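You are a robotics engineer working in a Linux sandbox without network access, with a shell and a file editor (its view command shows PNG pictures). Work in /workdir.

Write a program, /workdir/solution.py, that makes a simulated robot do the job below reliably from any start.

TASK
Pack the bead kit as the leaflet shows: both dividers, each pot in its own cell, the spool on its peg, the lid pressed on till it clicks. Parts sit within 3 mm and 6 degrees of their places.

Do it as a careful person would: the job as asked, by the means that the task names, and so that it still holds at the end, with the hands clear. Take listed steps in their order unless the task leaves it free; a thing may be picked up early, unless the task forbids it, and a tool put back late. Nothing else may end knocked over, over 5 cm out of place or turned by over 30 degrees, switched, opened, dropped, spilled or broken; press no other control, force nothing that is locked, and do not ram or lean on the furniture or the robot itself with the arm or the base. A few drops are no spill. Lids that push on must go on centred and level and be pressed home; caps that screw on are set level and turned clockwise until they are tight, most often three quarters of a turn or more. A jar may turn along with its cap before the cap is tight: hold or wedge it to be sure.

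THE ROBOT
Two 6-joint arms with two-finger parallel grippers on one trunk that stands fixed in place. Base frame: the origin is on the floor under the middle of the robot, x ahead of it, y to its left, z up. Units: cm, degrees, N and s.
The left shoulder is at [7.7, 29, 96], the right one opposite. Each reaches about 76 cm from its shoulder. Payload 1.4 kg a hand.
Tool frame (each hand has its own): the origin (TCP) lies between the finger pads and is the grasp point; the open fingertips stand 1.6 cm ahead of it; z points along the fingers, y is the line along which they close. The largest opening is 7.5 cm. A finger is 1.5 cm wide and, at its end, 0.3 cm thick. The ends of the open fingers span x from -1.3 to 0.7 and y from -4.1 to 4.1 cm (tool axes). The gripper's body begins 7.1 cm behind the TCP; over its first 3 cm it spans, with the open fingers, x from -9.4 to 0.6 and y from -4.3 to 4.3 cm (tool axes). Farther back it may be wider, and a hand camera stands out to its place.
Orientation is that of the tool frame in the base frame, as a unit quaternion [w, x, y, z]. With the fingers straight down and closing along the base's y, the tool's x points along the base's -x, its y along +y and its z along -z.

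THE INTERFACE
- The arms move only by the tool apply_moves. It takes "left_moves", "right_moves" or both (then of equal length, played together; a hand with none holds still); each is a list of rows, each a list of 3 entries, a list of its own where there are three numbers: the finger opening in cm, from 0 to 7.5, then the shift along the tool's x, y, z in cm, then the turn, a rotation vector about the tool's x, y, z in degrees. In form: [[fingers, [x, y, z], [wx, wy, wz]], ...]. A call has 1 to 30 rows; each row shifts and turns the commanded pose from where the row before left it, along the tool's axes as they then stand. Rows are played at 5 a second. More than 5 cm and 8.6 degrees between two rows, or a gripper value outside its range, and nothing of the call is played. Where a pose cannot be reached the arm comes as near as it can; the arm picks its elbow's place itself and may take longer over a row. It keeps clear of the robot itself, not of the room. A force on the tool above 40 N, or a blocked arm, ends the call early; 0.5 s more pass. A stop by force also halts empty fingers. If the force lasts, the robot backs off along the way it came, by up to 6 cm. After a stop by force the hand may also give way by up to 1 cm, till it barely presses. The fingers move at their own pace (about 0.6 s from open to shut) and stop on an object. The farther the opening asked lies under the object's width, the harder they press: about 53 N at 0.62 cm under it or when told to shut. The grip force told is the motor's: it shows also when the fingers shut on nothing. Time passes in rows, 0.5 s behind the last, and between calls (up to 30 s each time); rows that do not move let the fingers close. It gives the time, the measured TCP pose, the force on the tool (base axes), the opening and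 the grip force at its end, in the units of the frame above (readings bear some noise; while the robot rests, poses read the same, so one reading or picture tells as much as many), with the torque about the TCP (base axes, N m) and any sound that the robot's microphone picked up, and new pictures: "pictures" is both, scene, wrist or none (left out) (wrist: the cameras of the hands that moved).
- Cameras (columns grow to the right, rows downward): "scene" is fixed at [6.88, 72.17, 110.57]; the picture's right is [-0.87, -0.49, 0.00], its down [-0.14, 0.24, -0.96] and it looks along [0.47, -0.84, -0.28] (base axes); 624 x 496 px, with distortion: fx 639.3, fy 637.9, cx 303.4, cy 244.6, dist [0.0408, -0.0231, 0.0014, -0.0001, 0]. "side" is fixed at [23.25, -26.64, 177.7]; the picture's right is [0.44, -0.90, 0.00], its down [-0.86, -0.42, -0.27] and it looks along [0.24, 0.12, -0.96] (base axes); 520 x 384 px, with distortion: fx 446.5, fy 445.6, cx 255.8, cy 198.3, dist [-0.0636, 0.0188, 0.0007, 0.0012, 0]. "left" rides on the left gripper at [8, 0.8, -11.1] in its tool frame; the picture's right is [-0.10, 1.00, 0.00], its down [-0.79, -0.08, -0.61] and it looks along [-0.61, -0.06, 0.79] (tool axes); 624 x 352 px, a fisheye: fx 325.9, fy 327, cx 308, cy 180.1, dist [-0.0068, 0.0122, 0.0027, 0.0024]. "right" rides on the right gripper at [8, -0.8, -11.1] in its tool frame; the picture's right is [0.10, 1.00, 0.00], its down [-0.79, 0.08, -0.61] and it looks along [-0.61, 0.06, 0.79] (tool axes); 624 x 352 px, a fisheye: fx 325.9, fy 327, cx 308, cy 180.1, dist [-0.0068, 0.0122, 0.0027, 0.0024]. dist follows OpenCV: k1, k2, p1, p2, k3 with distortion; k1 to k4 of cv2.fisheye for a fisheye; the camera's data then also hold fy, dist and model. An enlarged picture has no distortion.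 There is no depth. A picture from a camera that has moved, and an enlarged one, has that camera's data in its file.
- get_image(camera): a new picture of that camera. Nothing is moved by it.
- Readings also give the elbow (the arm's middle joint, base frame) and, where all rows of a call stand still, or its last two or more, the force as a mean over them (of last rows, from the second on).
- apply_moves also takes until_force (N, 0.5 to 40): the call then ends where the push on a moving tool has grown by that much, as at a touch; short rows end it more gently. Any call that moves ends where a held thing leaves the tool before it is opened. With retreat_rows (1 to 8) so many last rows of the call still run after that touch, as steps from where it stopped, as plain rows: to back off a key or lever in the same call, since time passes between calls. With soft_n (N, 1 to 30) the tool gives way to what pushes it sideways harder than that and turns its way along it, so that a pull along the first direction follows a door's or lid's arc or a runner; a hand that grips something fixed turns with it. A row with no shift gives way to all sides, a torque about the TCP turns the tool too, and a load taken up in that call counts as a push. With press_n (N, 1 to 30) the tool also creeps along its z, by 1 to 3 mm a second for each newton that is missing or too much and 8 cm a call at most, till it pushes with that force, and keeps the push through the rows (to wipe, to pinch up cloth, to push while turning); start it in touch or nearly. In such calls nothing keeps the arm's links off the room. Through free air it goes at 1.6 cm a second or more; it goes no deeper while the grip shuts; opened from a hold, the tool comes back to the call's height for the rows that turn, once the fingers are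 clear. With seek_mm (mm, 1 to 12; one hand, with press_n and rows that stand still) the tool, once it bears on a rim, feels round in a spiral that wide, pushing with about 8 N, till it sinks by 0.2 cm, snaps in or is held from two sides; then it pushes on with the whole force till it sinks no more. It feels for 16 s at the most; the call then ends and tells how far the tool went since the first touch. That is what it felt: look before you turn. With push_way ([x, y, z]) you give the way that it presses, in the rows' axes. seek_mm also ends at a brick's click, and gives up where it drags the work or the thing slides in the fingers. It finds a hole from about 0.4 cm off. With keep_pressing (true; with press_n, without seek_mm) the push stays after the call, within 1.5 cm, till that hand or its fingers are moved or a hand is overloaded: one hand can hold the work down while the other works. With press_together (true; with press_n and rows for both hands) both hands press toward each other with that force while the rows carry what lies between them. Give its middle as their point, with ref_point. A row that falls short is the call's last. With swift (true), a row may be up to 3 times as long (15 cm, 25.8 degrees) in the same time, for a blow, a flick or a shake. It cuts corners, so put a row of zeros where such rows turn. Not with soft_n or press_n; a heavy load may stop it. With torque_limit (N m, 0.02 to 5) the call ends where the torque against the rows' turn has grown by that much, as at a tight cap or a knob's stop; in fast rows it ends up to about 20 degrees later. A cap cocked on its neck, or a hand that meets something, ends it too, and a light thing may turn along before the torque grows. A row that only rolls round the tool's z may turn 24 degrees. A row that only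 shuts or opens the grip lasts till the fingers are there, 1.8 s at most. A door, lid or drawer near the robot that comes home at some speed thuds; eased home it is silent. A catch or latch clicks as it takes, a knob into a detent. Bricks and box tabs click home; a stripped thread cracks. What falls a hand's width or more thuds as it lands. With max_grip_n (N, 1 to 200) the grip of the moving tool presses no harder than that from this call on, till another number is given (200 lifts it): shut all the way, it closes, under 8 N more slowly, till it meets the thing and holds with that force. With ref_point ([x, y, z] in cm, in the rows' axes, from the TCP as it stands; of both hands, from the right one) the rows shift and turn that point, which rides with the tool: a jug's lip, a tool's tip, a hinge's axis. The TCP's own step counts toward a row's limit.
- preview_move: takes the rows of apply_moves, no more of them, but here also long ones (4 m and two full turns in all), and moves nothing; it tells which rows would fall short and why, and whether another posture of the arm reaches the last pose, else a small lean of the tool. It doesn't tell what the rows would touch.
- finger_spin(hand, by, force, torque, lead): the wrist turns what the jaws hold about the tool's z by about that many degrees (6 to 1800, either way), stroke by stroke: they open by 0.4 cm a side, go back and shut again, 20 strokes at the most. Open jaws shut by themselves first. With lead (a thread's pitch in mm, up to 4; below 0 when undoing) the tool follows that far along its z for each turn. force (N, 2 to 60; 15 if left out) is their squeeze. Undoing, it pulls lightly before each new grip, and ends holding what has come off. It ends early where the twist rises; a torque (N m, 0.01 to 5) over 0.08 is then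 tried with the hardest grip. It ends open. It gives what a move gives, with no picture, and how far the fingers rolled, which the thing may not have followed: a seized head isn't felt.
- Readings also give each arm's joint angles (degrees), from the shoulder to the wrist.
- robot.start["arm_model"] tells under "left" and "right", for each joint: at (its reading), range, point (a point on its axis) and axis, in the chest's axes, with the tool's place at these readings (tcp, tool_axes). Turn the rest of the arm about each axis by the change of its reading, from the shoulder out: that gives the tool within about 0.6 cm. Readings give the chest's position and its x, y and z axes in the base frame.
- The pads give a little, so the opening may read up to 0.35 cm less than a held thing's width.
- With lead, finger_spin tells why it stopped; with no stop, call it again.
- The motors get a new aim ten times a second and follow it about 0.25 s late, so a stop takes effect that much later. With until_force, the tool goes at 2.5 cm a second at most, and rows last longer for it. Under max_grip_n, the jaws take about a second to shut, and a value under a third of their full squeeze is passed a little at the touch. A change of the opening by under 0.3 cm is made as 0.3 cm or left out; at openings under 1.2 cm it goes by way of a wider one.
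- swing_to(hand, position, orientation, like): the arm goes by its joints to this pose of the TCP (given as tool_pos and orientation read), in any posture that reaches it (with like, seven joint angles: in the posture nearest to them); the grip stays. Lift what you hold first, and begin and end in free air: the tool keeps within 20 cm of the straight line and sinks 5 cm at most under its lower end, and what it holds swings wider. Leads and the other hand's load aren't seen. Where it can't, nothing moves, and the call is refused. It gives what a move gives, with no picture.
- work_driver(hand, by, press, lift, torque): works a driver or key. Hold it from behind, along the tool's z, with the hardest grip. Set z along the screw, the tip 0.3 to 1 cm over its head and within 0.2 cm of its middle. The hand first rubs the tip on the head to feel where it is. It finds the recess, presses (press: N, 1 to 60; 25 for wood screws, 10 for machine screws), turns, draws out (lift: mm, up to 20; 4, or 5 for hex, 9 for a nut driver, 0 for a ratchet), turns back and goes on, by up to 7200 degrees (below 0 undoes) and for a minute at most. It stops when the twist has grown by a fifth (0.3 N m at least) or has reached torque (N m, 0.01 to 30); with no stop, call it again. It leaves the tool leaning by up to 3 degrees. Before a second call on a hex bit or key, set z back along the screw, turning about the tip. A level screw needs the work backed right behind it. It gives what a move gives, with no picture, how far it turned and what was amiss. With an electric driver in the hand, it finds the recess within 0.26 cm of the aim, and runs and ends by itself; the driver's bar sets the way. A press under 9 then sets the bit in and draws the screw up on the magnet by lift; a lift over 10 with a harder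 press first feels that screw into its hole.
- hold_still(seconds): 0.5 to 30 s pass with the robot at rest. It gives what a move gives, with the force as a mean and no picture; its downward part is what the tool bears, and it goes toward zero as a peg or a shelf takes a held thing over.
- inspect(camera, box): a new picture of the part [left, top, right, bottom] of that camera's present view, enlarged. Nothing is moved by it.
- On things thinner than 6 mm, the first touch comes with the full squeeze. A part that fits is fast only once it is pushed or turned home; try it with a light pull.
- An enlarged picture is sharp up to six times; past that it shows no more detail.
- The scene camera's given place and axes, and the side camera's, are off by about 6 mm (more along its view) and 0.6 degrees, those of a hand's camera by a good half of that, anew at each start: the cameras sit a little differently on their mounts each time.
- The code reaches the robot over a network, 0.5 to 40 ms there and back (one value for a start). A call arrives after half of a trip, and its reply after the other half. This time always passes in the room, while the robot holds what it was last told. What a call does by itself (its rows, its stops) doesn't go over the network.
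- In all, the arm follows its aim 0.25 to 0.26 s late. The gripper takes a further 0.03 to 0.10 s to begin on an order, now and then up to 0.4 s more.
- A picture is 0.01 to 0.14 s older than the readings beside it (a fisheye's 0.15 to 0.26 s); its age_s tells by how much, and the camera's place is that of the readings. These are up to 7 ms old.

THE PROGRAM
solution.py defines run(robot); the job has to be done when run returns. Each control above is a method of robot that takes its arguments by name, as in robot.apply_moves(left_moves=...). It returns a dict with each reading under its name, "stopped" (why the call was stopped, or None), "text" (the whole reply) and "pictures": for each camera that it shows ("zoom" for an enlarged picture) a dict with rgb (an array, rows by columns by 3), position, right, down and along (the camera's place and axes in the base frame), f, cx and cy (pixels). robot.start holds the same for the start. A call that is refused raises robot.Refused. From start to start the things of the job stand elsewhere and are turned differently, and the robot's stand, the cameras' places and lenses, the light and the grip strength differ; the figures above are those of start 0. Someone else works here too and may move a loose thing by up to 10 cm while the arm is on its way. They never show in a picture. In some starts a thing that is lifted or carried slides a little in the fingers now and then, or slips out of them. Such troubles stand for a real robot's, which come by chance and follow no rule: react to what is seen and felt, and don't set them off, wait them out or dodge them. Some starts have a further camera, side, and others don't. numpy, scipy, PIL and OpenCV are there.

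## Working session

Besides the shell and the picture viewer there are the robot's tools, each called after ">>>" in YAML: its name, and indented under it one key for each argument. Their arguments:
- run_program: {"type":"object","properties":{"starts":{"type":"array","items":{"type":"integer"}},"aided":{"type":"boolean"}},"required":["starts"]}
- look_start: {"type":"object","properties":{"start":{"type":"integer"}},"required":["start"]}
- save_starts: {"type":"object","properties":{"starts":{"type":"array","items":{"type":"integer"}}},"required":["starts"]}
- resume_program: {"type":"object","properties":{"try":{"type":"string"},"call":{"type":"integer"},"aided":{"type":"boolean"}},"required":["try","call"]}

Start 0 reads:
time: 0.0
left_tool_pos: [31.26, 12.16, 96.34]
left_orientation: [0.002, -0.001, 1.0, 0.004]
left_contact_force: [-0.7, 0.7, 0.4]
left_moment: [0.0, 0.0, -0.01]
left_gripper_width: 7.51
left_grip_force: 0.1
left_joint angles: [31.2, 16.3, 0.0, 89.6, 74.1, 90.5, 31.3]
left_elbow: [14.11, 25.09, 121.31]
right_tool_pos: [24.62, -48.17, 96.17]
right_orientation: [-0.001, 0.002, 1.0, -0.006]
right_contact_force: [-0.3, -0.1, -0.8]
right_moment: [-0.01, 0.03, 0.0]
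right_gripper_width: 7.51
right_grip_force: 0.0
right_joint angles: [-38.0, 4.5, 0.0, 104.1, 71.1, 90.6, -37.7]
right_elbow: [9.21, -32.48, 122.31]
chest position: [-0.01, -0.03, 95.99]
chest axes: [[1.0, 0.0, 0.0], [0.0, 1.0, 0.0], [0.0, 0.0, 1.0]]
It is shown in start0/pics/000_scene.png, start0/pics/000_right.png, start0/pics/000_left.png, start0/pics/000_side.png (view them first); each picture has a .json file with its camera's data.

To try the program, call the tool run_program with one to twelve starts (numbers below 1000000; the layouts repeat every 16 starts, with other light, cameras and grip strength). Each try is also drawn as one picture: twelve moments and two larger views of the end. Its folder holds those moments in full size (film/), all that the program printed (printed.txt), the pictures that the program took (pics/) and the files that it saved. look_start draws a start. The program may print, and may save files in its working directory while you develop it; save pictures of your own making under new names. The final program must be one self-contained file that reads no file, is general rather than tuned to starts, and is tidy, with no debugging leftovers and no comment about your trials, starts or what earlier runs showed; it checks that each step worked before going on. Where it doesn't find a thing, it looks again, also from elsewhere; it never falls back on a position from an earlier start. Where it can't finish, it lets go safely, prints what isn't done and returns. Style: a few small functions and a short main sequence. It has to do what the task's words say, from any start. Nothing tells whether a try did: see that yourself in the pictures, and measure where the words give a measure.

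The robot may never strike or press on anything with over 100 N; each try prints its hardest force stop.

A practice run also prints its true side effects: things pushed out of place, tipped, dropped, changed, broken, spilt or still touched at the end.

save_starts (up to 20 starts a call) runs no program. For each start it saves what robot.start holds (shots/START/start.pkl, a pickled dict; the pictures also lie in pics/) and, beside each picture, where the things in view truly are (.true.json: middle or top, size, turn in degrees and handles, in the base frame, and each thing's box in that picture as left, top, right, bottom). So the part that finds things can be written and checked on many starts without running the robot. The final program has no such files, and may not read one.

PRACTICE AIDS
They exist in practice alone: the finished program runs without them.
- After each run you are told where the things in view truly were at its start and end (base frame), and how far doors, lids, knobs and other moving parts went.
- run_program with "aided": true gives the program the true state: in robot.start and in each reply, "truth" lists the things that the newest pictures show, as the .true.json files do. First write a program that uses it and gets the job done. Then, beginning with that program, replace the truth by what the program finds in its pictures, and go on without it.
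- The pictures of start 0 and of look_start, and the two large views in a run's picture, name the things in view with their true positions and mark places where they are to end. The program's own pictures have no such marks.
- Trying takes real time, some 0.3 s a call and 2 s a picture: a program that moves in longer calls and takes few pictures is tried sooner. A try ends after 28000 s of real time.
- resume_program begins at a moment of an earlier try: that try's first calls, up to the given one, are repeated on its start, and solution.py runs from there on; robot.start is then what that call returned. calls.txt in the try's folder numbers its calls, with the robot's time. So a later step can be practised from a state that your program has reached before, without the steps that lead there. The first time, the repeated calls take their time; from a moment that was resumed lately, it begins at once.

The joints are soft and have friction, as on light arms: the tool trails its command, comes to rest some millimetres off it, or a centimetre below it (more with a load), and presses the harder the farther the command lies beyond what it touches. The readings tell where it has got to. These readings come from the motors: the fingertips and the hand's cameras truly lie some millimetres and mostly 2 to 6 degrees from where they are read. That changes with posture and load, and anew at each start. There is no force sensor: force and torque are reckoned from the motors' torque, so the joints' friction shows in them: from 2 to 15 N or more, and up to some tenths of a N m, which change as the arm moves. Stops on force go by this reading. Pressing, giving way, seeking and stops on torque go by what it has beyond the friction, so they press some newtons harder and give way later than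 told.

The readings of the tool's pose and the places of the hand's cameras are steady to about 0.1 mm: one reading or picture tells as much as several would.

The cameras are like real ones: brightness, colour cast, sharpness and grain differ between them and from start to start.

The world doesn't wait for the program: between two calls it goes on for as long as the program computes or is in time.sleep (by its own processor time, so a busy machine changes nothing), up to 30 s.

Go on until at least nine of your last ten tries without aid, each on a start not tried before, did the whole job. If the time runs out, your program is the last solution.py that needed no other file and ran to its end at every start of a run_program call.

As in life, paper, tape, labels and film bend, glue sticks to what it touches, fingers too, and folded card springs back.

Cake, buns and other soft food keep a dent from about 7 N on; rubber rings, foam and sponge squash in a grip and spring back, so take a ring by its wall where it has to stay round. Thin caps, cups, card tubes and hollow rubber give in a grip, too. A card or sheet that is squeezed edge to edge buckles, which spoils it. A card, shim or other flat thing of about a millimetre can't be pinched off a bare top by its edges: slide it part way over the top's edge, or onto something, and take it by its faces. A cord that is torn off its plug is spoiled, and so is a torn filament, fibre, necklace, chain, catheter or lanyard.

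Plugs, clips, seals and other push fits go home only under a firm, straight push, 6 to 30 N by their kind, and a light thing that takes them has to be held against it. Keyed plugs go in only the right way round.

```bash
cd /workdir; ls -laR . | head -50; cat start0/pics/*.json; nproc; python3 -V; pip list 2>/dev/null
```

```text
.:
total 16
drwxr-xr-x  4 agent agent 4096 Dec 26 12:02 .
drwxr-xr-x 22 root  root  4096 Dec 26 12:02 ..
drwxr-xr-x  2 agent agent 4096 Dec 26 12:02 pics
drwxr-xr-x  3 agent agent 4096 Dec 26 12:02 start0

./pics:
total 8
drwxr-xr-x 2 agent agent 4096 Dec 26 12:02 .
drwxr-xr-x 4 agent agent 4096 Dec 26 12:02 ..

./start0:
total 12
drwxr-xr-x 3 agent agent 4096 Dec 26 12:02 .
drwxr-xr-x 4 agent agent 4096 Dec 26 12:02 ..
drwxr-xr-x 2 agent agent 4096 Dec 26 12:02 pics

./start0/pics:
total 1396
drwxr-xr-x 2 agent agent   4096 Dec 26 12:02 .
drwxr-xr-x 3 agent agent   4096 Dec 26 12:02 ..
-rw-r--r-- 1 agent agent    270 Jan  1  1970 000_left.json
-rw-r--r-- 1 agent agent 276103 Jan  1  1970 000_left.png
-rw-r--r-- 1 agent agent    273 Jan  1  1970 000_right.json
-rw-r--r-- 1 agent agent 283901 Jan  1  1970 000_right.png
-rw-r--r-- 1 agent agent    274 Jan  1  1970 000_scene.json
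-rw-r--r-- 1 agent agent 487956 Jan  1  1970 000_scene.png
-rw-r--r-- 1 agent agent    272 Jan  1  1970 000_side.json
-rw-r--r-- 1 agent agent 346333 Jan  1  1970 000_side.png
{"position": [23.2, 12.81, 107.41], "right": [0.095, 0.9954, 0.0077], "down": [0.7853, -0.0796, 0.614], "along": [0.6117, -0.0523, -0.7893], "f": 325.9, "cx": 308.0, "cy": 180.1, "fy": 327.0, "dist": [-0.0068, 0.0122, 0.0027, 0.0024], "model": "fisheye", "age_s": 0.175}{"position": [16.52, -48.83, 107.31], "right": [-0.0942, 0.9955, -0.0113], "down": [0.7892, 0.0816, 0.6087], "along": [0.607, 0.0485, -0.7933], "f": 325.9, "cx": 308.0, "cy": 180.1, "fy": 327.0, "dist": [-0.0068, 0.0122, 0.0027, 0.0024], "model": "fisheye", "age_s": 0.205}{"position": [6.88, 72.17, 110.57], "right": [-0.8706, -0.492, 0.0], "down": [-0.1363, 0.2412, -0.9609], "along": [0.4727, -0.8365, -0.2771], "f": 639.3, "cx": 303.4, "cy": 244.6, "fy": 637.9, "dist": [0.0408, -0.0231, 0.0014, -0.0001, 0], "model": "radial", "age_s": 0.034}{"position": [23.25, -26.64, 177.7], "right": [0.439, -0.8985, 0.0], "down": [-0.8649, -0.4225, -0.2711], "along": [0.2436, 0.119, -0.9625], "f": 446.5, "cx": 255.8, "cy": 198.3, "fy": 445.6, "dist": [-0.0636, 0.0188, 0.0007, 0.0012, 0], "model": "radial", "age_s": 0.049}2
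Python 3.13.15
```

View /workdir/start0/pics/000_scene.png

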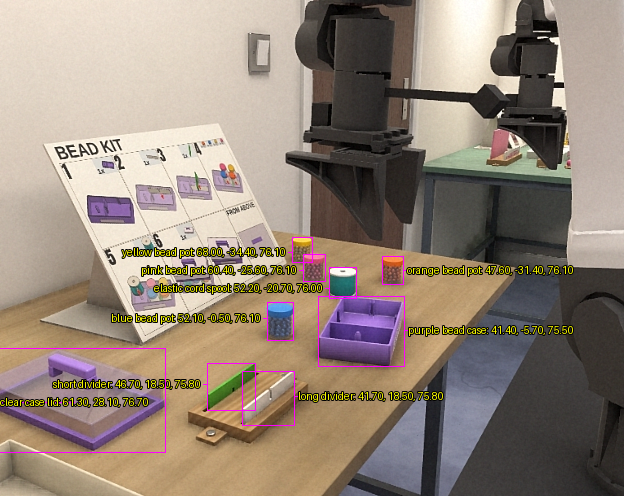

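View /workdir/start0/pics/000_right.png

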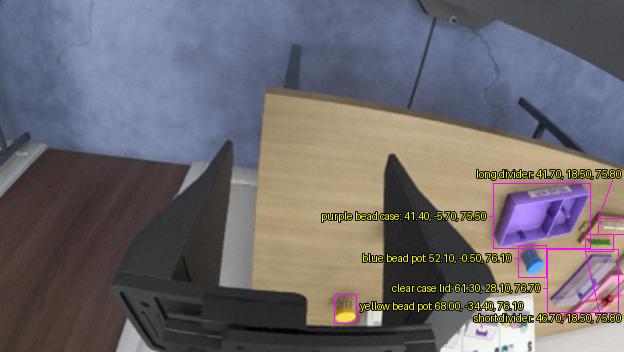

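View /workdir/start0/pics/000_left.png

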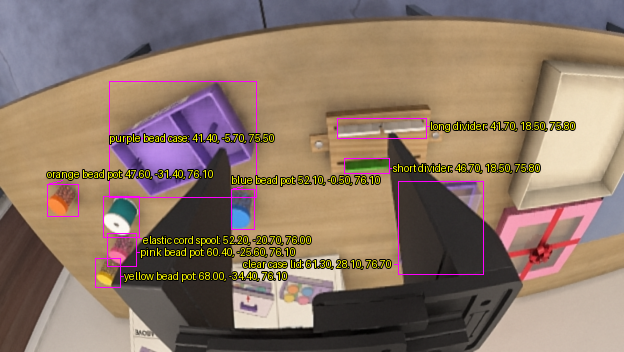

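View /workdir/start0/pics/000_side.png

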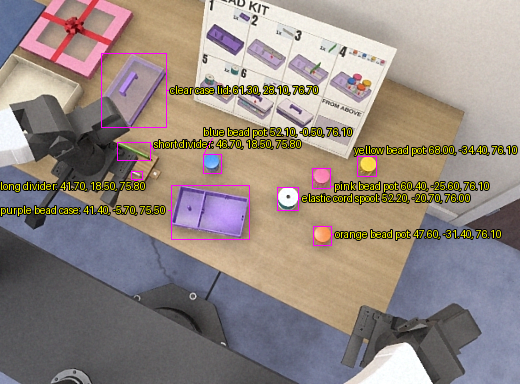

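>>> save_starts:
  starts: [0,1,2,3,4,5,6,7,8,9,10,11,12,13,14,15]

```text
shots/0: start.pkl, pics/000_scene.true.json, pics/000_right.true.json, pics/000_left.true.json, pics/000_side.true.json
shots/1: start.pkl, pics/000_scene.true.json, pics/000_right.true.json, pics/000_left.true.json, pics/000_side.true.json
shots/2: start.pkl, pics/000_scene.true.json, pics/000_right.true.json, pics/000_left.true.json, pics/000_side.true.json
shots/3: start.pkl, pics/000_scene.true.json, pics/000_right.true.json, pics/000_left.true.json, pics/000_side.true.json
shots/4: start.pkl, pics/000_scene.true.json, pics/000_right.true.json, pics/000_left.true.json, pics/000_side.true.json
shots/5: start.pkl, pics/000_scene.true.json, pics/000_right.true.json, pics/000_left.true.json, pics/000_side.true.json
shots/6: start.pkl, pics/000_scene.true.json, pics/000_right.true.json, pics/000_left.true.json, pics/000_side.true.json
shots/7: start.pkl, pics/000_scene.true.json, pics/000_right.true.json, pics/000_left.true.json, pics/000_side.true.json
shots/8: start.pkl, pics/000_scene.true.json, pics/000_right.true.json, pics/000_left.true.json, pics/000_side.true.json
shots/9: start.pkl, pics/000_scene.true.json, pics/000_right.true.json, pics/000_left.true.json, pics/000_side.true.json
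shots/10: start.pkl, pics/000_scene.true.json, pics/000_right.true.json, pics/000_left.true.json, pics/000_side.true.json
shots/11: start.pkl, pics/000_scene.true.json, pics/000_right.true.json, pics/000_left.true.json, pics/000_side.true.json
shots/12: start.pkl, pics/000_scene.true.json, pics/000_right.true.json, pics/000_left.true.json, pics/000_side.true.json
shots/13: start.pkl, pics/000_scene.true.json, pics/000_right.true.json, pics/000_left.true.json, pics/000_side.true.json
shots/14: start.pkl, pics/000_scene.true.json, pics/000_right.true.json, pics/000_left.true.json, pics/000_side.true.json
shots/15: start.pkl, pics/000_scene.true.json, pics/000_right.true.json, pics/000_left.true.json, pics/000_side.true.json
```

>>> look_start:
  start: 1

```text
time: 0.0
left_tool_pos: [27.27, 44.64, 96.15]
left_orientation: [-0.003, -0.003, 1.0, 0.008]
left_contact_force: [1.1, 0.3, 0.2]
left_moment: [0.04, -0.02, 0.02]
left_gripper_width: 7.49
left_grip_force: 0.2
left_joint angles: [-29.3, 5.1, 0.0, 103.5, 71.2, 90.9, -29.0]
left_elbow: [9.8, 32.11, 122.29]
right_tool_pos: [28.85, -16.7, 99.36]
right_orientation: [-0.005, -0.002, 1.0, -0.008]
right_contact_force: [-0.4, 0.3, -0.3]
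right_moment: [-0.01, 0.01, -0.02]
right_gripper_width: 7.49
right_grip_force: 0.1
right_joint angles: [26.4, 7.6, 0.0, 93.4, 79.9, 90.5, 26.1]
right_elbow: [10.9, -27.5, 122.21]
chest position: [-0.0, -0.02, 96.01]
chest axes: [[1.0, 0.0, 0.0], [0.0, 1.0, 0.0], [0.0, 0.0, 1.0]]
pictures: runs/002_start1/pics/000_scene.png, runs/002_start1/pics/000_right.png, runs/002_start1/pics/000_left.png, runs/002_start1/pics/000_side.png
```

```bash
cd /workdir; ls -R shots/0 runs; cat shots/0/pics/000_side.true.json; echo; python3 -c "
import pickle
s=pickle.load(open('shots/0/start.pkl','rb'))
for k,v in s.items():
    if k=='pictures':
        for c,p in v.items(): print(c,{a:(b if a!='rgb' else b.shape) for a,b in p.items()})
    else: print(k,':',v)
"; python3 -c "
import numpy, scipy, cv2, PIL; print(numpy.__version__, scipy.__version__, cv2.__version__, PIL.__version__)
try:
    import matplotlib; print('mpl')
except Exception as e: print(e)
"; free -g
```

```text
runs:
002_start1

runs/002_start1:
pics

runs/002_start1/pics:
000_left.json
000_left.png
000_right.json
000_right.png
000_scene.json
000_scene.png
000_side.json
000_side.png

shots/0:
pics
start.pkl

shots/0/pics:
000_left.json
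000_left.png
000_left.true.json
000_right.json
000_right.png
000_right.true.json
000_scene.json
000_scene.png
000_scene.true.json
000_side.json
000_side.png
000_side.true.json
{"time_s": 0.0, "things": [{"name": "purple bead case", "centre": [41.4, -5.7, 75.5], "size": [16.6, 9.4, 3.0], "yaw": -75.0, "tilt": 0, "foot_top_z": [74.0, 77.0], "box": [171, 185, 249, 239]}, {"name": "long divider", "centre": [41.7, 18.5, 75.8], "size": [9.9, 0.3, 2.4], "yaw": -90.0, "tilt": 0, "foot_top_z": [74.6, 77.0], "box": [131, 171, 142, 179]}, {"name": "short divider", "centre": [46.7, 18.5, 75.8], "size": [8.7, 0.3, 2.4], "yaw": -90.0, "tilt": 0, "foot_top_z": [74.6, 77.0], "box": [117, 142, 150, 160]}, {"name": "pink bead pot", "centre": [60.4, -25.6, 76.1], "size": [3.8, 3.8, 4.2], "yaw": -76.0, "tilt": 0, "foot_top_z": [74.0, 78.2], "box": [312, 168, 330, 188]}, {"name": "yellow bead pot", "centre": [68.0, -34.4, 76.1], "size": [3.8, 3.8, 4.2], "yaw": 159.0, "tilt": 0, "foot_top_z": [74.0, 78.2], "box": [357, 156, 376, 176]}, {"name": "blue bead pot", "centre": [52.1, -0.5, 76.1], "size": [3.8, 3.8, 4.2], "yaw": 0.0, "tilt": 0, "foot_top_z": [74.0, 78.2], "box": [203, 154, 221, 173]}, {"name": "orange bead pot", "centre": [47.6, -31.4, 76.1], "size": [3.8, 3.8, 4.2], "yaw": -56.0, "tilt": 0, "foot_top_z": [74.0, 78.2], "box": [313, 226, 331, 245]}, {"name": "elastic cord spool", "centre": [52.2, -20.7, 76.0], "size": [4.6, 4.6, 4.0], "yaw": -84.0, "tilt": 0, "foot_top_z": [74.0, 78.0], "box": [277, 187, 298, 210]}, {"name": "clear case lid", "centre": [61.3, 28.1, 76.7], "size": [17.2, 10.0, 5.4], "yaw": 179.0, "tilt": 0, "foot_top_z": [74.0, 79.4], "box": [101, 53, 166, 127]}]}
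stopped : None
text : time: 0.0
left_tool_pos: [31.26, 12.16, 96.34]
left_orientation: [0.002, -0.001, 1.0, 0.004]
left_contact_force: [-0.7, 0.7, 0.4]
left_moment: [0.0, 0.0, -0.01]
left_gripper_width: 7.51
left_grip_force: 0.1
left_joint angles: [31.2, 16.3, 0.0, 89.6, 74.1, 90.5, 31.3]
left_elbow: [14.11, 25.09, 121.31]
right_tool_pos: [24.62, -48.17, 96.17]
right_orientation: [-0.001, 0.002, 1.0, -0.006]
right_contact_force: [-0.3, -0.1, -0.8]
right_moment: [-0.01, 0.03, 0.0]
right_gripper_width: 7.51
right_grip_force: 0.0
right_joint angles: [-38.0, 4.5, 0.0, 104.1, 71.1, 90.6, -37.7]
right_elbow: [9.21, -32.48, 122.31]
chest position: [-0.01, -0.03, 95.99]
chest axes: [[1.0, 0.0, 0.0], [0.0, 1.0, 0.0], [0.0, 0.0, 1.0]]
time : 0.0
left_tool_pos : [31.26, 12.16, 96.34]
left_orientation : [0.002, -0.001, 1.0, 0.004]
left_contact_force : [-0.7, 0.7, 0.4]
left_moment : [0.0, 0.0, -0.01]
left_gripper_width : 7.51
left_grip_force : 0.1
left_joint angles : [31.2, 16.3, 0.0, 89.6, 74.1, 90.5, 31.3]
left_elbow : [14.11, 25.09, 121.31]
right_tool_pos : [24.62, -48.17, 96.17]
right_orientation : [-0.001, 0.002, 1.0, -0.006]
right_contact_force : [-0.3, -0.1, -0.8]
right_moment : [-0.01, 0.03, 0.0]
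right_gripper_width : 7.51
right_grip_force : 0.0
right_joint angles : [-38.0, 4.5, 0.0, 104.1, 71.1, 90.6, -37.7]
right_elbow : [9.21, -32.48, 122.31]
chest position : [-0.01, -0.03, 95.99]
chest axes : [[1.0, 0.0, 0.0], [0.0, 1.0, 0.0], [0.0, 0.0, 1.0]]
scene {'position': array([  6.88,  72.17, 110.57]), 'right': array([-0.8706, -0.492 ,  0.    ]), 'down': array([-0.1363,  0.2412, -0.9609]), 'along': array([ 0.4727, -0.8365, -0.2771]), 'f': 639.3, 'cx': 303.4, 'cy': 244.6, 'fy': 637.9, 'dist': array([ 0.0408, -0.0231,  0.0014, -0.0001,  0.    ]), 'model': 'radial', 'age_s': 0.034, 'rgb': (496, 624, 3)}
right {'position': array([ 16.52, -48.83, 107.31]), 'right': array([-0.0942,  0.9955, -0.0113]), 'down': array([0.7892, 0.0816, 0.6087]), 'along': array([ 0.607 ,  0.0485, -0.7933]), 'f': 325.9, 'cx': 308.0, 'cy': 180.1, 'fy': 327.0, 'dist': array([-0.0068,  0.0122,  0.0027,  0.0024]), 'model': 'fisheye', 'age_s': 0.205, 'rgb': (352, 624, 3)}
left {'position': array([ 23.2 ,  12.81, 107.41]), 'right': array([0.095 , 0.9954, 0.0077]), 'down': array([ 0.7853, -0.0796,  0.614 ]), 'along': array([ 0.6117, -0.0523, -0.7893]), 'f': 325.9, 'cx': 308.0, 'cy': 180.1, 'fy': 327.0, 'dist': array([-0.0068,  0.0122,  0.0027,  0.0024]), 'model': 'fisheye', 'age_s': 0.175, 'rgb': (352, 624, 3)}
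side {'position': array([ 23.25, -26.64, 177.7 ]), 'right': array([ 0.439 , -0.8985,  0.    ]), 'down': array([-0.8649, -0.4225, -0.2711]), 'along': array([ 0.2436,  0.119 , -0.9625]), 'f': 446.5, 'cx': 255.8, 'cy': 198.3, 'fy': 445.6, 'dist': array([-0.0636,  0.0188,  0.0007,  0.0012,  0.    ]), 'model': 'radial', 'age_s': 0.049, 'rgb': (384, 520, 3)}
arm_model : {'left': {'at': [31.23, 16.32, 0.0, 89.61, 74.11, 90.46, 31.31], 'range': [[-148.0, 173.0], [-88.0, 118.0], [0.0, 0.0], [2.0, 175.0], [-88.0, 88.0], [2.0, 178.0], [-118.0, 118.0]], 'point': [[6.0, 30.0, -4.09], [7.71, 28.96, 0.0], [7.71, 28.96, 0.0], [14.05, 25.11, 25.34], [35.6, 12.05, 24.38], [38.98, 10.0, 16.98], [35.62, 12.07, 13.45]], 'axis': [[0.0, 0.0, -1.0], [0.5185, 0.8551, 0.0], [0.0, 0.0, 0.0], [0.5185, 0.8551, 0.0], [0.5185, 0.8551, 0.0], [0.8551, -0.5185, -0.0006], [-0.0036, -0.0071, 1.0]], 'slides': [False, False, False, False, False, False, False], 'tcp': [31.26, 12.16, 0.34], 'tool_axes': [[-1.0, -0.0014, -0.0036], [-0.0014, 1.0, 0.0071], [0.0036, 0.0071, -1.0]]}, 'right': {'at': [-37.98, 4.51, 0.0, 104.11, 71.07, 90.61, -37.74], 'range': [[-148.0, 173.0], [-88.0, 118.0], [0.0, 0.0], [2.0, 175.0], [-88.0, 88.0], [2.0, 178.0], [-118.0, 118.0]], 'point': [[6.0, -30.0, -4.09], [7.58, -31.23, 0.0], [7.58, -31.23, 0.0], [9.21, -32.51, 26.32], [29.02, -47.97, 24.18], [32.17, -50.43, 16.8], [29.04, -48.04, 13.25]], 'axis': [[0.0, 0.0, 1.0], [0.6154, 0.7882, 0.0], [0.0, 0.0, 0.0], [0.6154, 0.7882, 0.0], [0.6154, 0.7882, 0.0], [-0.7882, 0.6154, -0.0054], [-0.0023, -0.0117, -0.9999]], 'slides': [False, False, False, False, False, False, False], 'tcp': [24.62, -48.17, 0.16], 'tool_axes': [[-1.0, 0.0042, 0.0022], [0.0042, 0.9999, -0.0117], [-0.0023, -0.0117, -0.9999]]}}
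2.3.5 1.16.1 4.12.0 12.3.0
No module named 'matplotlib'
               total        used        free      shared  buff/cache   available
Mem:               3           0           3           0           0           3
Swap:              0           0           0
```

View /workdir/runs/002_start1/pics/000_scene.png

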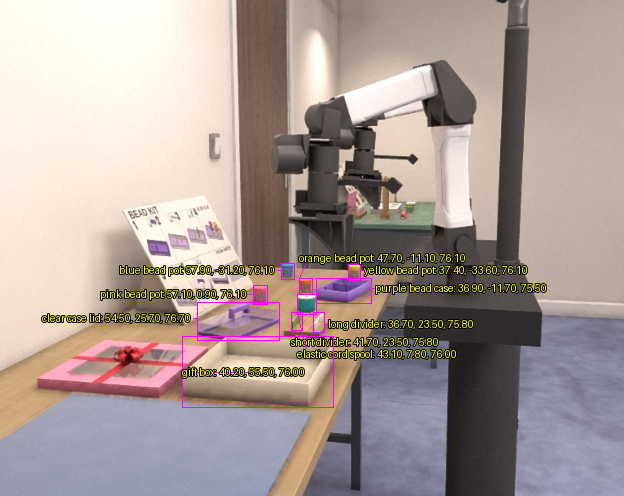

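View /workdir/runs/002_start1/pics/000_side.png

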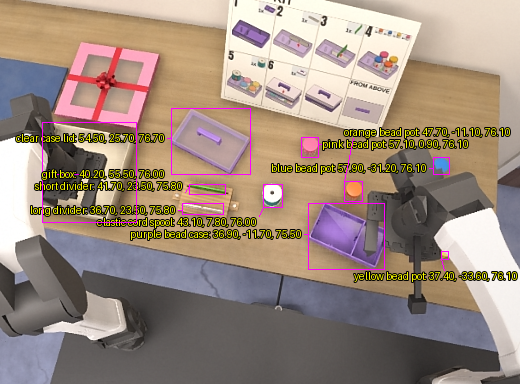

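```bash
cd /workdir; mkdir -p dev; cat > dev/tab.py <<'E'
import json,pickle,glob,cv2,numpy as np,sys
for s in range(16):
    st=pickle.load(open(f'shots/{s}/start.pkl','rb'))
    T={}
    for f in glob.glob(f'shots/{s}/pics/*.true.json'):
        for t in json.load(open(f))['things']: T[t['name']]=t
    print('start',s,list(st['pictures']),st['left_tool_pos'],st['right_tool_pos'],st['chest position'], 'scene',st['pictures']['scene']['position'],st['pictures']['scene']['f'], 'side', st['pictures']['side']['position'] if 'side' in st['pictures'] else None)
    for n in sorted(T):
        t=T[n];print('    ',n,t['centre'],t['size'],t['yaw'],{k:v for k,v in t.items() if k not in('name','centre','size','yaw','box','tilt','foot_top_z')})
for cam in ['scene','side','left','right']:
    ims=[]
    for s in range(16):
        st=pickle.load(open(f'shots/{s}/start.pkl','rb'))
        im=st['pictures'][cam]['rgb'][:,:,::-1].copy() if cam in st['pictures'] else np.zeros((384,520,3),np.uint8)
        im=cv2.resize(im,(500,int(500*{'scene':496/624,'side':384/520}.get(cam,352/624))))
        cv2.putText(im,str(s),(5,25),0,0.8,(0,0,255),2)
        ims.append(im)
    cv2.imwrite(f'dev/sheet_{cam}.png',np.vstack([np.hstack(ims[i*4:i*4+4]) for i in range(4)]))
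E
python3 dev/tab.py
```

```text
start 0 ['scene', 'right', 'left', 'side'] [31.26, 12.16, 96.34] [24.62, -48.17, 96.17] [-0.01, -0.03, 95.99] scene [  6.88  72.17 110.57] 639.3 side [ 23.25 -26.64 177.7 ]
     blue bead pot [52.1, -0.5, 76.1] [3.8, 3.8, 4.2] 0.0 {}
     clear case lid [61.3, 28.1, 76.7] [17.2, 10.0, 5.4] 179.0 {}
     elastic cord spool [52.2, -20.7, 76.0] [4.6, 4.6, 4.0] -84.0 {}
     long divider [41.7, 18.5, 75.8] [9.9, 0.3, 2.4] -90.0 {}
     orange bead pot [47.6, -31.4, 76.1] [3.8, 3.8, 4.2] -56.0 {}
     pink bead pot [60.4, -25.6, 76.1] [3.8, 3.8, 4.2] -76.0 {}
     purple bead case [41.4, -5.7, 75.5] [16.6, 9.4, 3.0] -75.0 {}
     short divider [46.7, 18.5, 75.8] [8.7, 0.3, 2.4] -90.0 {}
     yellow bead pot [68.0, -34.4, 76.1] [3.8, 3.8, 4.2] 159.0 {}
start 1 ['scene', 'right', 'left', 'side'] [27.27, 44.64, 96.15] [28.85, -16.7, 99.36] [-0.0, -0.02, 96.01] scene [  7.31 165.04 116.27] 670.2 side [ 10.7    4.19 178.75]
     blue bead pot [57.9, -31.2, 76.1] [3.8, 3.8, 4.2] -150.0 {}
     clear case lid [54.5, 25.7, 76.7] [17.2, 10.0, 5.4] 72.0 {}
     elastic cord spool [43.1, 7.8, 76.0] [4.6, 4.6, 4.0] -77.0 {}
     gift box [40.2, 55.5, 76.0] [21.6, 21.6, 4.0] -90.0 {}
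     long divider [36.7, 23.5, 75.8] [9.9, 0.3, 2.4] -90.0 {}
     orange bead pot [47.7, -11.1, 76.1] [3.8, 3.8, 4.2] -103.0 {}
     pink bead pot [57.1, 0.9, 76.1] [3.8, 3.8, 4.2] -141.0 {}
     purple bead case [36.9, -11.7, 75.5] [16.6, 9.4, 3.0] 76.0 {}
     short divider [41.7, 23.5, 75.8] [8.7, 0.3, 2.4] -90.0 {}
     yellow bead pot [37.4, -33.6, 76.1] [3.8, 3.8, 4.2] -118.0 {}
start 2 ['scene', 'right', 'left', 'side'] [30.12, 13.59, 96.35] [29.48, -16.11, 98.68] [0.02, 0.0, 95.98] scene [ 35.39  74.62 117.14] 600.0 side [ 57.61 -10.92 172.53]
     blue bead pot [41.5, -31.4, 76.1] [3.8, 3.8, 4.2] 163.0 {}
     clear case lid [61.4, 11.7, 76.7] [17.2, 10.0, 5.4] 172.0 {}
     elastic cord spool [44.8, 2.3, 76.0] [4.6, 4.6, 4.0] 24.0 {}
     long divider [41.7, 23.5, 75.8] [9.9, 0.3, 2.4] -90.0 {}
     orange bead pot [39.1, -16.8, 76.1] [3.8, 3.8, 4.2] -151.0 {}
     pink bead pot [36.6, 8.0, 76.1] [3.8, 3.8, 4.2] 14.0 {}
     purple bead case [56.8, -10.8, 75.5] [16.6, 9.4, 3.0] -26.0 {}
     short divider [46.7, 23.5, 75.8] [8.7, 0.3, 2.4] -90.0 {}
     yellow bead pot [39.4, -7.8, 76.1] [3.8, 3.8, 4.2] -10.0 {}
start 3 ['scene', 'right', 'left', 'side'] [32.17, 9.47, 96.44] [32.84, -22.14, 98.34] [-0.02, -0.01, 96.0] scene [ 12.14  72.22 105.72] 619.1 side [ 61.11 -37.32 171.57]
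     blue bead pot [53.7, -23.6, 76.1] [3.8, 3.8, 4.2] 95.0 {}
     clear case lid [63.0, 11.2, 76.7] [17.2, 10.0, 5.4] 96.0 {}
     elastic cord spool [35.8, -34.4, 76.0] [4.6, 4.6, 4.0] -3.0 {}
     long divider [41.7, 23.5, 75.8] [9.9, 0.3, 2.4] -90.0 {}
     orange bead pot [44.4, -39.0, 76.1] [3.8, 3.8, 4.2] -68.0 {}
     pink bead pot [45.1, -18.4, 76.1] [3.8, 3.8, 4.2] 68.0 {}
     purple bead case [47.2, 1.9, 75.5] [16.6, 9.4, 3.0] -122.0 {}
     short divider [46.7, 23.5, 75.8] [8.7, 0.3, 2.4] -90.0 {}
     yellow bead pot [42.0, -25.3, 76.1] [3.8, 3.8, 4.2] 5.0 {}
start 4 ['scene', 'right', 'left', 'side'] [30.99, 24.64, 101.75] [29.77, -40.25, 95.79] [-0.01, -0.01, 96.0] scene [ -8.1   71.16 112.73] 629.8 side [ 23.94 -30.61 173.36]
     blue bead pot [52.1, 6.8, 76.1] [3.8, 3.8, 4.2] -29.0 {}
     clear case lid [52.2, 32.5, 76.7] [17.2, 10.0, 5.4] 91.0 {}
     elastic cord spool [53.4, -4.7, 76.0] [4.6, 4.6, 4.0] 8.0 {}
     long divider [36.7, 33.5, 75.8] [9.9, 0.3, 2.4] -90.0 {}
     orange bead pot [56.8, -12.6, 76.1] [3.8, 3.8, 4.2] 47.0 {}
     pink bead pot [49.0, -24.4, 76.1] [3.8, 3.8, 4.2] 25.0 {}
     purple bead case [37.9, 5.5, 75.5] [16.6, 9.4, 3.0] 140.0 {}
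     short divider [41.7, 33.5, 75.8] [8.7, 0.3, 2.4] -90.0 {}
     yellow bead pot [56.0, 14.3, 76.1] [3.8, 3.8, 4.2] -85.0 {}
start 5 ['scene', 'right', 'left', 'side'] [22.93, 50.3, 96.21] [28.76, -42.15, 95.96] [0.0, -0.01, 96.01] scene [ 29.62  92.82 127.4 ] 670.2 side [ 23.93   8.39 186.14]
     blue bead pot [48.9, -10.3, 76.1] [3.8, 3.8, 4.2] -66.0 {}
     clear case lid [69.7, 40.5, 76.7] [17.2, 10.0, 5.4] 73.0 {}
     elastic cord spool [61.8, -10.4, 76.0] [4.6, 4.6, 4.0] -160.0 {}
     gift box [50.2, 65.5, 76.0] [21.6, 21.6, 4.0] -90.0 {}
     long divider [46.7, 33.5, 75.8] [9.9, 0.3, 2.4] -90.0 {}
     orange bead pot [70.3, 13.7, 76.1] [3.8, 3.8, 4.2] 39.0 {}
     pink bead pot [50.6, -19.9, 76.1] [3.8, 3.8, 4.2] 101.0 {}
     purple bead case [49.6, 4.3, 75.5] [16.6, 9.4, 3.0] -15.0 {}
     short divider [51.7, 33.5, 75.8] [8.7, 0.3, 2.4] -90.0 {}
     yellow bead pot [56.0, -29.3, 76.1] [3.8, 3.8, 4.2] 41.0 {}
start 6 ['scene', 'right', 'left', 'side'] [23.86, 49.35, 96.3] [28.48, -43.06, 98.55] [0.01, 0.01, 96.01] scene [ 75.8  -80.4  130.91] 670.2 side [ 18.06   0.52 185.42]
     blue bead pot [39.9, 2.8, 76.1] [3.8, 3.8, 4.2] 112.0 {}
     clear case lid [64.7, 36.5, 76.7] [17.2, 10.0, 5.4] -118.0 {}
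     elastic cord spool [49.9, -4.6, 76.0] [4.6, 4.6, 4.0] -70.0 {}
     gift box [50.2, 60.5, 76.0] [21.6, 21.6, 4.0] -90.0 {}
     long divider [46.7, 28.5, 75.8] [9.9, 0.3, 2.4] -90.0 {}
     orange bead pot [54.6, -17.4, 76.1] [3.8, 3.8, 4.2] -3.0 {}
     pink bead pot [71.5, 14.2, 76.1] [3.8, 3.8, 4.2] -37.0 {}
     purple bead case [53.2, 6.4, 75.5] [16.6, 9.4, 3.0] 173.0 {}
     short divider [51.7, 28.5, 75.8] [8.7, 0.3, 2.4] -90.0 {}
     yellow bead pot [40.4, -11.7, 76.1] [3.8, 3.8, 4.2] 43.0 {}
start 7 ['scene', 'right', 'left', 'side'] [30.25, 13.92, 100.04] [26.8, -6.06, 99.88] [-0.02, -0.01, 95.98] scene [ -4.02 -76.78 117.21] 642.7 side [ 62.55  11.78 174.99]
     blue bead pot [41.4, -29.2, 76.1] [3.8, 3.8, 4.2] 112.0 {}
     clear case lid [59.4, 23.4, 76.7] [17.2, 10.0, 5.4] 84.0 {}
     elastic cord spool [40.7, -39.9, 76.0] [4.6, 4.6, 4.0] 59.0 {}
     long divider [36.7, 23.5, 75.8] [9.9, 0.3, 2.4] -90.0 {}
     orange bead pot [44.9, -14.1, 76.1] [3.8, 3.8, 4.2] -65.0 {}
     pink bead pot [32.7, 12.6, 76.1] [3.8, 3.8, 4.2] 117.0 {}
     purple bead case [56.8, 2.7, 75.5] [16.6, 9.4, 3.0] -110.0 {}
     short divider [41.7, 23.5, 75.8] [8.7, 0.3, 2.4] -90.0 {}
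     yellow bead pot [35.3, -10.3, 76.1] [3.8, 3.8, 4.2] 58.0 {}
start 8 ['scene', 'right', 'left', 'side'] [29.84, 25.58, 101.67] [29.48, -40.84, 95.95] [0.02, 0.01, 95.99] scene [ 11.07 109.4  133.08] 670.2 side [ 22.62 -23.63 174.43]
     blue bead pot [55.9, -2.8, 76.1] [3.8, 3.8, 4.2] 134.0 {}
     clear case lid [61.3, 13.5, 76.7] [17.2, 10.0, 5.4] -111.0 {}
     elastic cord spool [59.7, -16.7, 76.0] [4.6, 4.6, 4.0] -50.0 {}
     long divider [41.7, 33.5, 75.8] [9.9, 0.3, 2.4] -90.0 {}
     orange bead pot [46.7, 2.5, 76.1] [3.8, 3.8, 4.2] 36.0 {}
     pink bead pot [39.3, -24.3, 76.1] [3.8, 3.8, 4.2] 101.0 {}
     purple bead case [40.8, 17.5, 75.5] [16.6, 9.4, 3.0] 123.0 {}
     short divider [46.7, 33.5, 75.8] [8.7, 0.3, 2.4] -90.0 {}
     yellow bead pot [40.5, -14.7, 76.1] [3.8, 3.8, 4.2] -149.0 {}
start 9 ['scene', 'right', 'left', 'side'] [30.7, 24.96, 98.47] [29.95, -39.36, 95.95] [-0.01, 0.0, 96.0] scene [  8.06  75.95 110.59] 627.8 side [ 29.26 -24.53 174.31]
     blue bead pot [65.2, -8.7, 76.1] [3.8, 3.8, 4.2] -141.0 {}
     clear case lid [62.2, 28.6, 76.7] [17.2, 10.0, 5.4] 93.0 {}
     elastic cord spool [60.3, 11.9, 76.0] [4.6, 4.6, 4.0] 174.0 {}
     long divider [41.7, 33.5, 75.8] [9.9, 0.3, 2.4] -90.0 {}
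     orange bead pot [42.4, -4.6, 76.1] [3.8, 3.8, 4.2] -83.0 {}
     pink bead pot [56.8, -1.7, 76.1] [3.8, 3.8, 4.2] -72.0 {}
     purple bead case [45.4, 15.3, 75.5] [16.6, 9.4, 3.0] -168.0 {}
     short divider [46.7, 33.5, 75.8] [8.7, 0.3, 2.4] -90.0 {}
     yellow bead pot [47.2, 4.0, 76.1] [3.8, 3.8, 4.2] -64.0 {}
start 10 ['scene', 'right', 'left', 'side'] [31.43, 23.47, 99.01] [32.03, -9.17, 96.39] [-0.01, 0.01, 95.98] scene [ 12.48 -73.08 105.27] 670.2 side [ 64.48  14.18 173.65]
     blue bead pot [47.4, -24.3, 76.1] [3.8, 3.8, 4.2] -17.0 {}
     clear case lid [61.9, 30.8, 76.7] [17.2, 10.0, 5.4] 5.0 {}
     elastic cord spool [50.7, 3.9, 76.0] [4.6, 4.6, 4.0] 21.0 {}
     gift box [45.2, 55.5, 76.0] [21.6, 21.6, 4.0] -90.0 {}
     long divider [41.7, 23.5, 75.8] [9.9, 0.3, 2.4] -90.0 {}
     orange bead pot [38.2, -2.1, 76.1] [3.8, 3.8, 4.2] 6.0 {}
     pink bead pot [52.4, -16.8, 76.1] [3.8, 3.8, 4.2] -94.0 {}
     purple bead case [62.8, 6.5, 75.5] [16.6, 9.4, 3.0] 73.0 {}
     short divider [46.7, 23.5, 75.8] [8.7, 0.3, 2.4] -90.0 {}
     yellow bead pot [35.7, -19.1, 76.1] [3.8, 3.8, 4.2] -1.0 {}
start 11 ['scene', 'right', 'left', 'side'] [30.16, 14.31, 96.4] [31.41, -11.32, 96.39] [0.01, -0.02, 96.0] scene [  4.64 -75.99 118.98] 613.1 side [ 48.56   0.76 215.16]
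     blue bead pot [60.3, -6.0, 76.1] [3.8, 3.8, 4.2] -97.0 {}
     clear case lid [55.4, 18.7, 76.7] [17.2, 10.0, 5.4] 68.0 {}
     elastic cord spool [59.2, -24.2, 76.0] [4.6, 4.6, 4.0] 113.0 {}
     long divider [36.7, 28.5, 75.8] [9.9, 0.3, 2.4] -90.0 {}
     orange bead pot [30.3, -28.2, 76.1] [3.8, 3.8, 4.2] 92.0 {}
     pink bead pot [35.7, 9.2, 76.1] [3.8, 3.8, 4.2] -143.0 {}
     purple bead case [38.9, -3.5, 75.5] [16.6, 9.4, 3.0] -172.0 {}
     short divider [41.7, 28.5, 75.8] [8.7, 0.3, 2.4] -90.0 {}
     yellow bead pot [46.8, -18.9, 76.1] [3.8, 3.8, 4.2] 164.0 {}
start 12 ['scene', 'right', 'left', 'side'] [29.07, 16.32, 102.6] [31.6, -10.48, 96.35] [-0.0, -0.01, 96.0] scene [ 14.03  78.47 126.91] 660.5 side [ 81.38  40.38 203.62]
     blue bead pot [38.1, -20.7, 76.1] [3.8, 3.8, 4.2] 137.0 {}
     clear case lid [62.7, 35.2, 76.7] [17.2, 10.0, 5.4] 90.0 {}
     elastic cord spool [45.4, 10.4, 76.0] [4.6, 4.6, 4.0] -39.0 {}
     long divider [41.7, 28.5, 75.8] [9.9, 0.3, 2.4] -90.0 {}
     orange bead pot [47.4, -18.9, 76.1] [3.8, 3.8, 4.2] -47.0 {}
     pink bead pot [36.2, 3.3, 76.1] [3.8, 3.8, 4.2] -41.0 {}
     purple bead case [52.4, -3.2, 75.5] [16.6, 9.4, 3.0] -23.0 {}
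     short divider [46.7, 28.5, 75.8] [8.7, 0.3, 2.4] -90.0 {}
     yellow bead pot [55.7, -27.2, 76.1] [3.8, 3.8, 4.2] 116.0 {}
start 13 ['scene', 'right', 'left', 'side'] [30.3, 13.96, 96.38] [31.22, -11.51, 99.39] [0.01, 0.0, 96.01] scene [  3.8  113.72 129.8 ] 670.2 side [ 18.4   32.54 169.97]
     blue bead pot [61.0, 12.2, 76.1] [3.8, 3.8, 4.2] 130.0 {}
     clear case lid [54.0, 30.0, 76.7] [17.2, 10.0, 5.4] 119.0 {}
     elastic cord spool [57.2, -20.6, 76.0] [4.6, 4.6, 4.0] -174.0 {}
     long divider [36.7, 28.5, 75.8] [9.9, 0.3, 2.4] -90.0 {}
     orange bead pot [34.2, -14.4, 76.1] [3.8, 3.8, 4.2] -57.0 {}
     pink bead pot [31.8, -25.4, 76.1] [3.8, 3.8, 4.2] -16.0 {}
     purple bead case [35.4, -2.7, 75.5] [16.6, 9.4, 3.0] -179.0 {}
     short divider [41.7, 28.5, 75.8] [8.7, 0.3, 2.4] -90.0 {}
     yellow bead pot [41.8, -15.0, 76.1] [3.8, 3.8, 4.2] 137.0 {}
start 14 ['scene', 'right', 'left', 'side'] [35.19, 17.71, 96.39] [27.16, -45.36, 99.39] [-0.01, -0.01, 96.01] scene [-21.26  98.76 123.3 ] 670.2 side [ 29.57 -13.85 182.5 ]
     blue bead pot [67.5, -30.9, 76.1] [3.8, 3.8, 4.2] 177.0 {}
     clear case lid [65.6, 29.4, 76.7] [17.2, 10.0, 5.4] -58.0 {}
     elastic cord spool [67.4, 1.4, 76.0] [4.6, 4.6, 4.0] 95.0 {}
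     long divider [46.7, 23.5, 75.8] [9.9, 0.3, 2.4] -90.0 {}
     orange bead pot [51.4, -11.7, 76.1] [3.8, 3.8, 4.2] -54.0 {}
     pink bead pot [46.9, -19.1, 76.1] [3.8, 3.8, 4.2] 151.0 {}
     purple bead case [48.6, 4.4, 75.5] [16.6, 9.4, 3.0] -90.0 {}
     short divider [51.7, 23.5, 75.8] [8.7, 0.3, 2.4] -90.0 {}
     yellow bead pot [49.5, -33.1, 76.1] [3.8, 3.8, 4.2] -76.0 {}
start 15 ['scene', 'right', 'left', 'side'] [24.37, 48.51, 99.52] [32.1, -8.89, 96.39] [0.01, -0.01, 96.02] scene [ -17.3  -138.78  144.74] 670.2 side [  5.77 -14.93 211.94]
     blue bead pot [41.5, -25.8, 76.1] [3.8, 3.8, 4.2] 101.0 {}
     clear case lid [63.3, 37.6, 76.7] [17.2, 10.0, 5.4] 102.0 {}
     elastic cord spool [53.9, -20.1, 76.0] [4.6, 4.6, 4.0] -30.0 {}
     gift box [50.2, 60.5, 76.0] [21.6, 21.6, 4.0] -90.0 {}
     long divider [46.7, 28.5, 75.8] [9.9, 0.3, 2.4] -90.0 {}
     orange bead pot [70.8, -4.5, 76.1] [3.8, 3.8, 4.2] 35.0 {}
     pink bead pot [64.3, 7.4, 76.1] [3.8, 3.8, 4.2] 131.0 {}
     purple bead case [47.5, 4.5, 75.5] [16.6, 9.4, 3.0] 130.0 {}
     short divider [51.7, 28.5, 75.8] [8.7, 0.3, 2.4] -90.0 {}
     yellow bead pot [47.0, -32.2, 76.1] [3.8, 3.8, 4.2] 101.0 {}
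```

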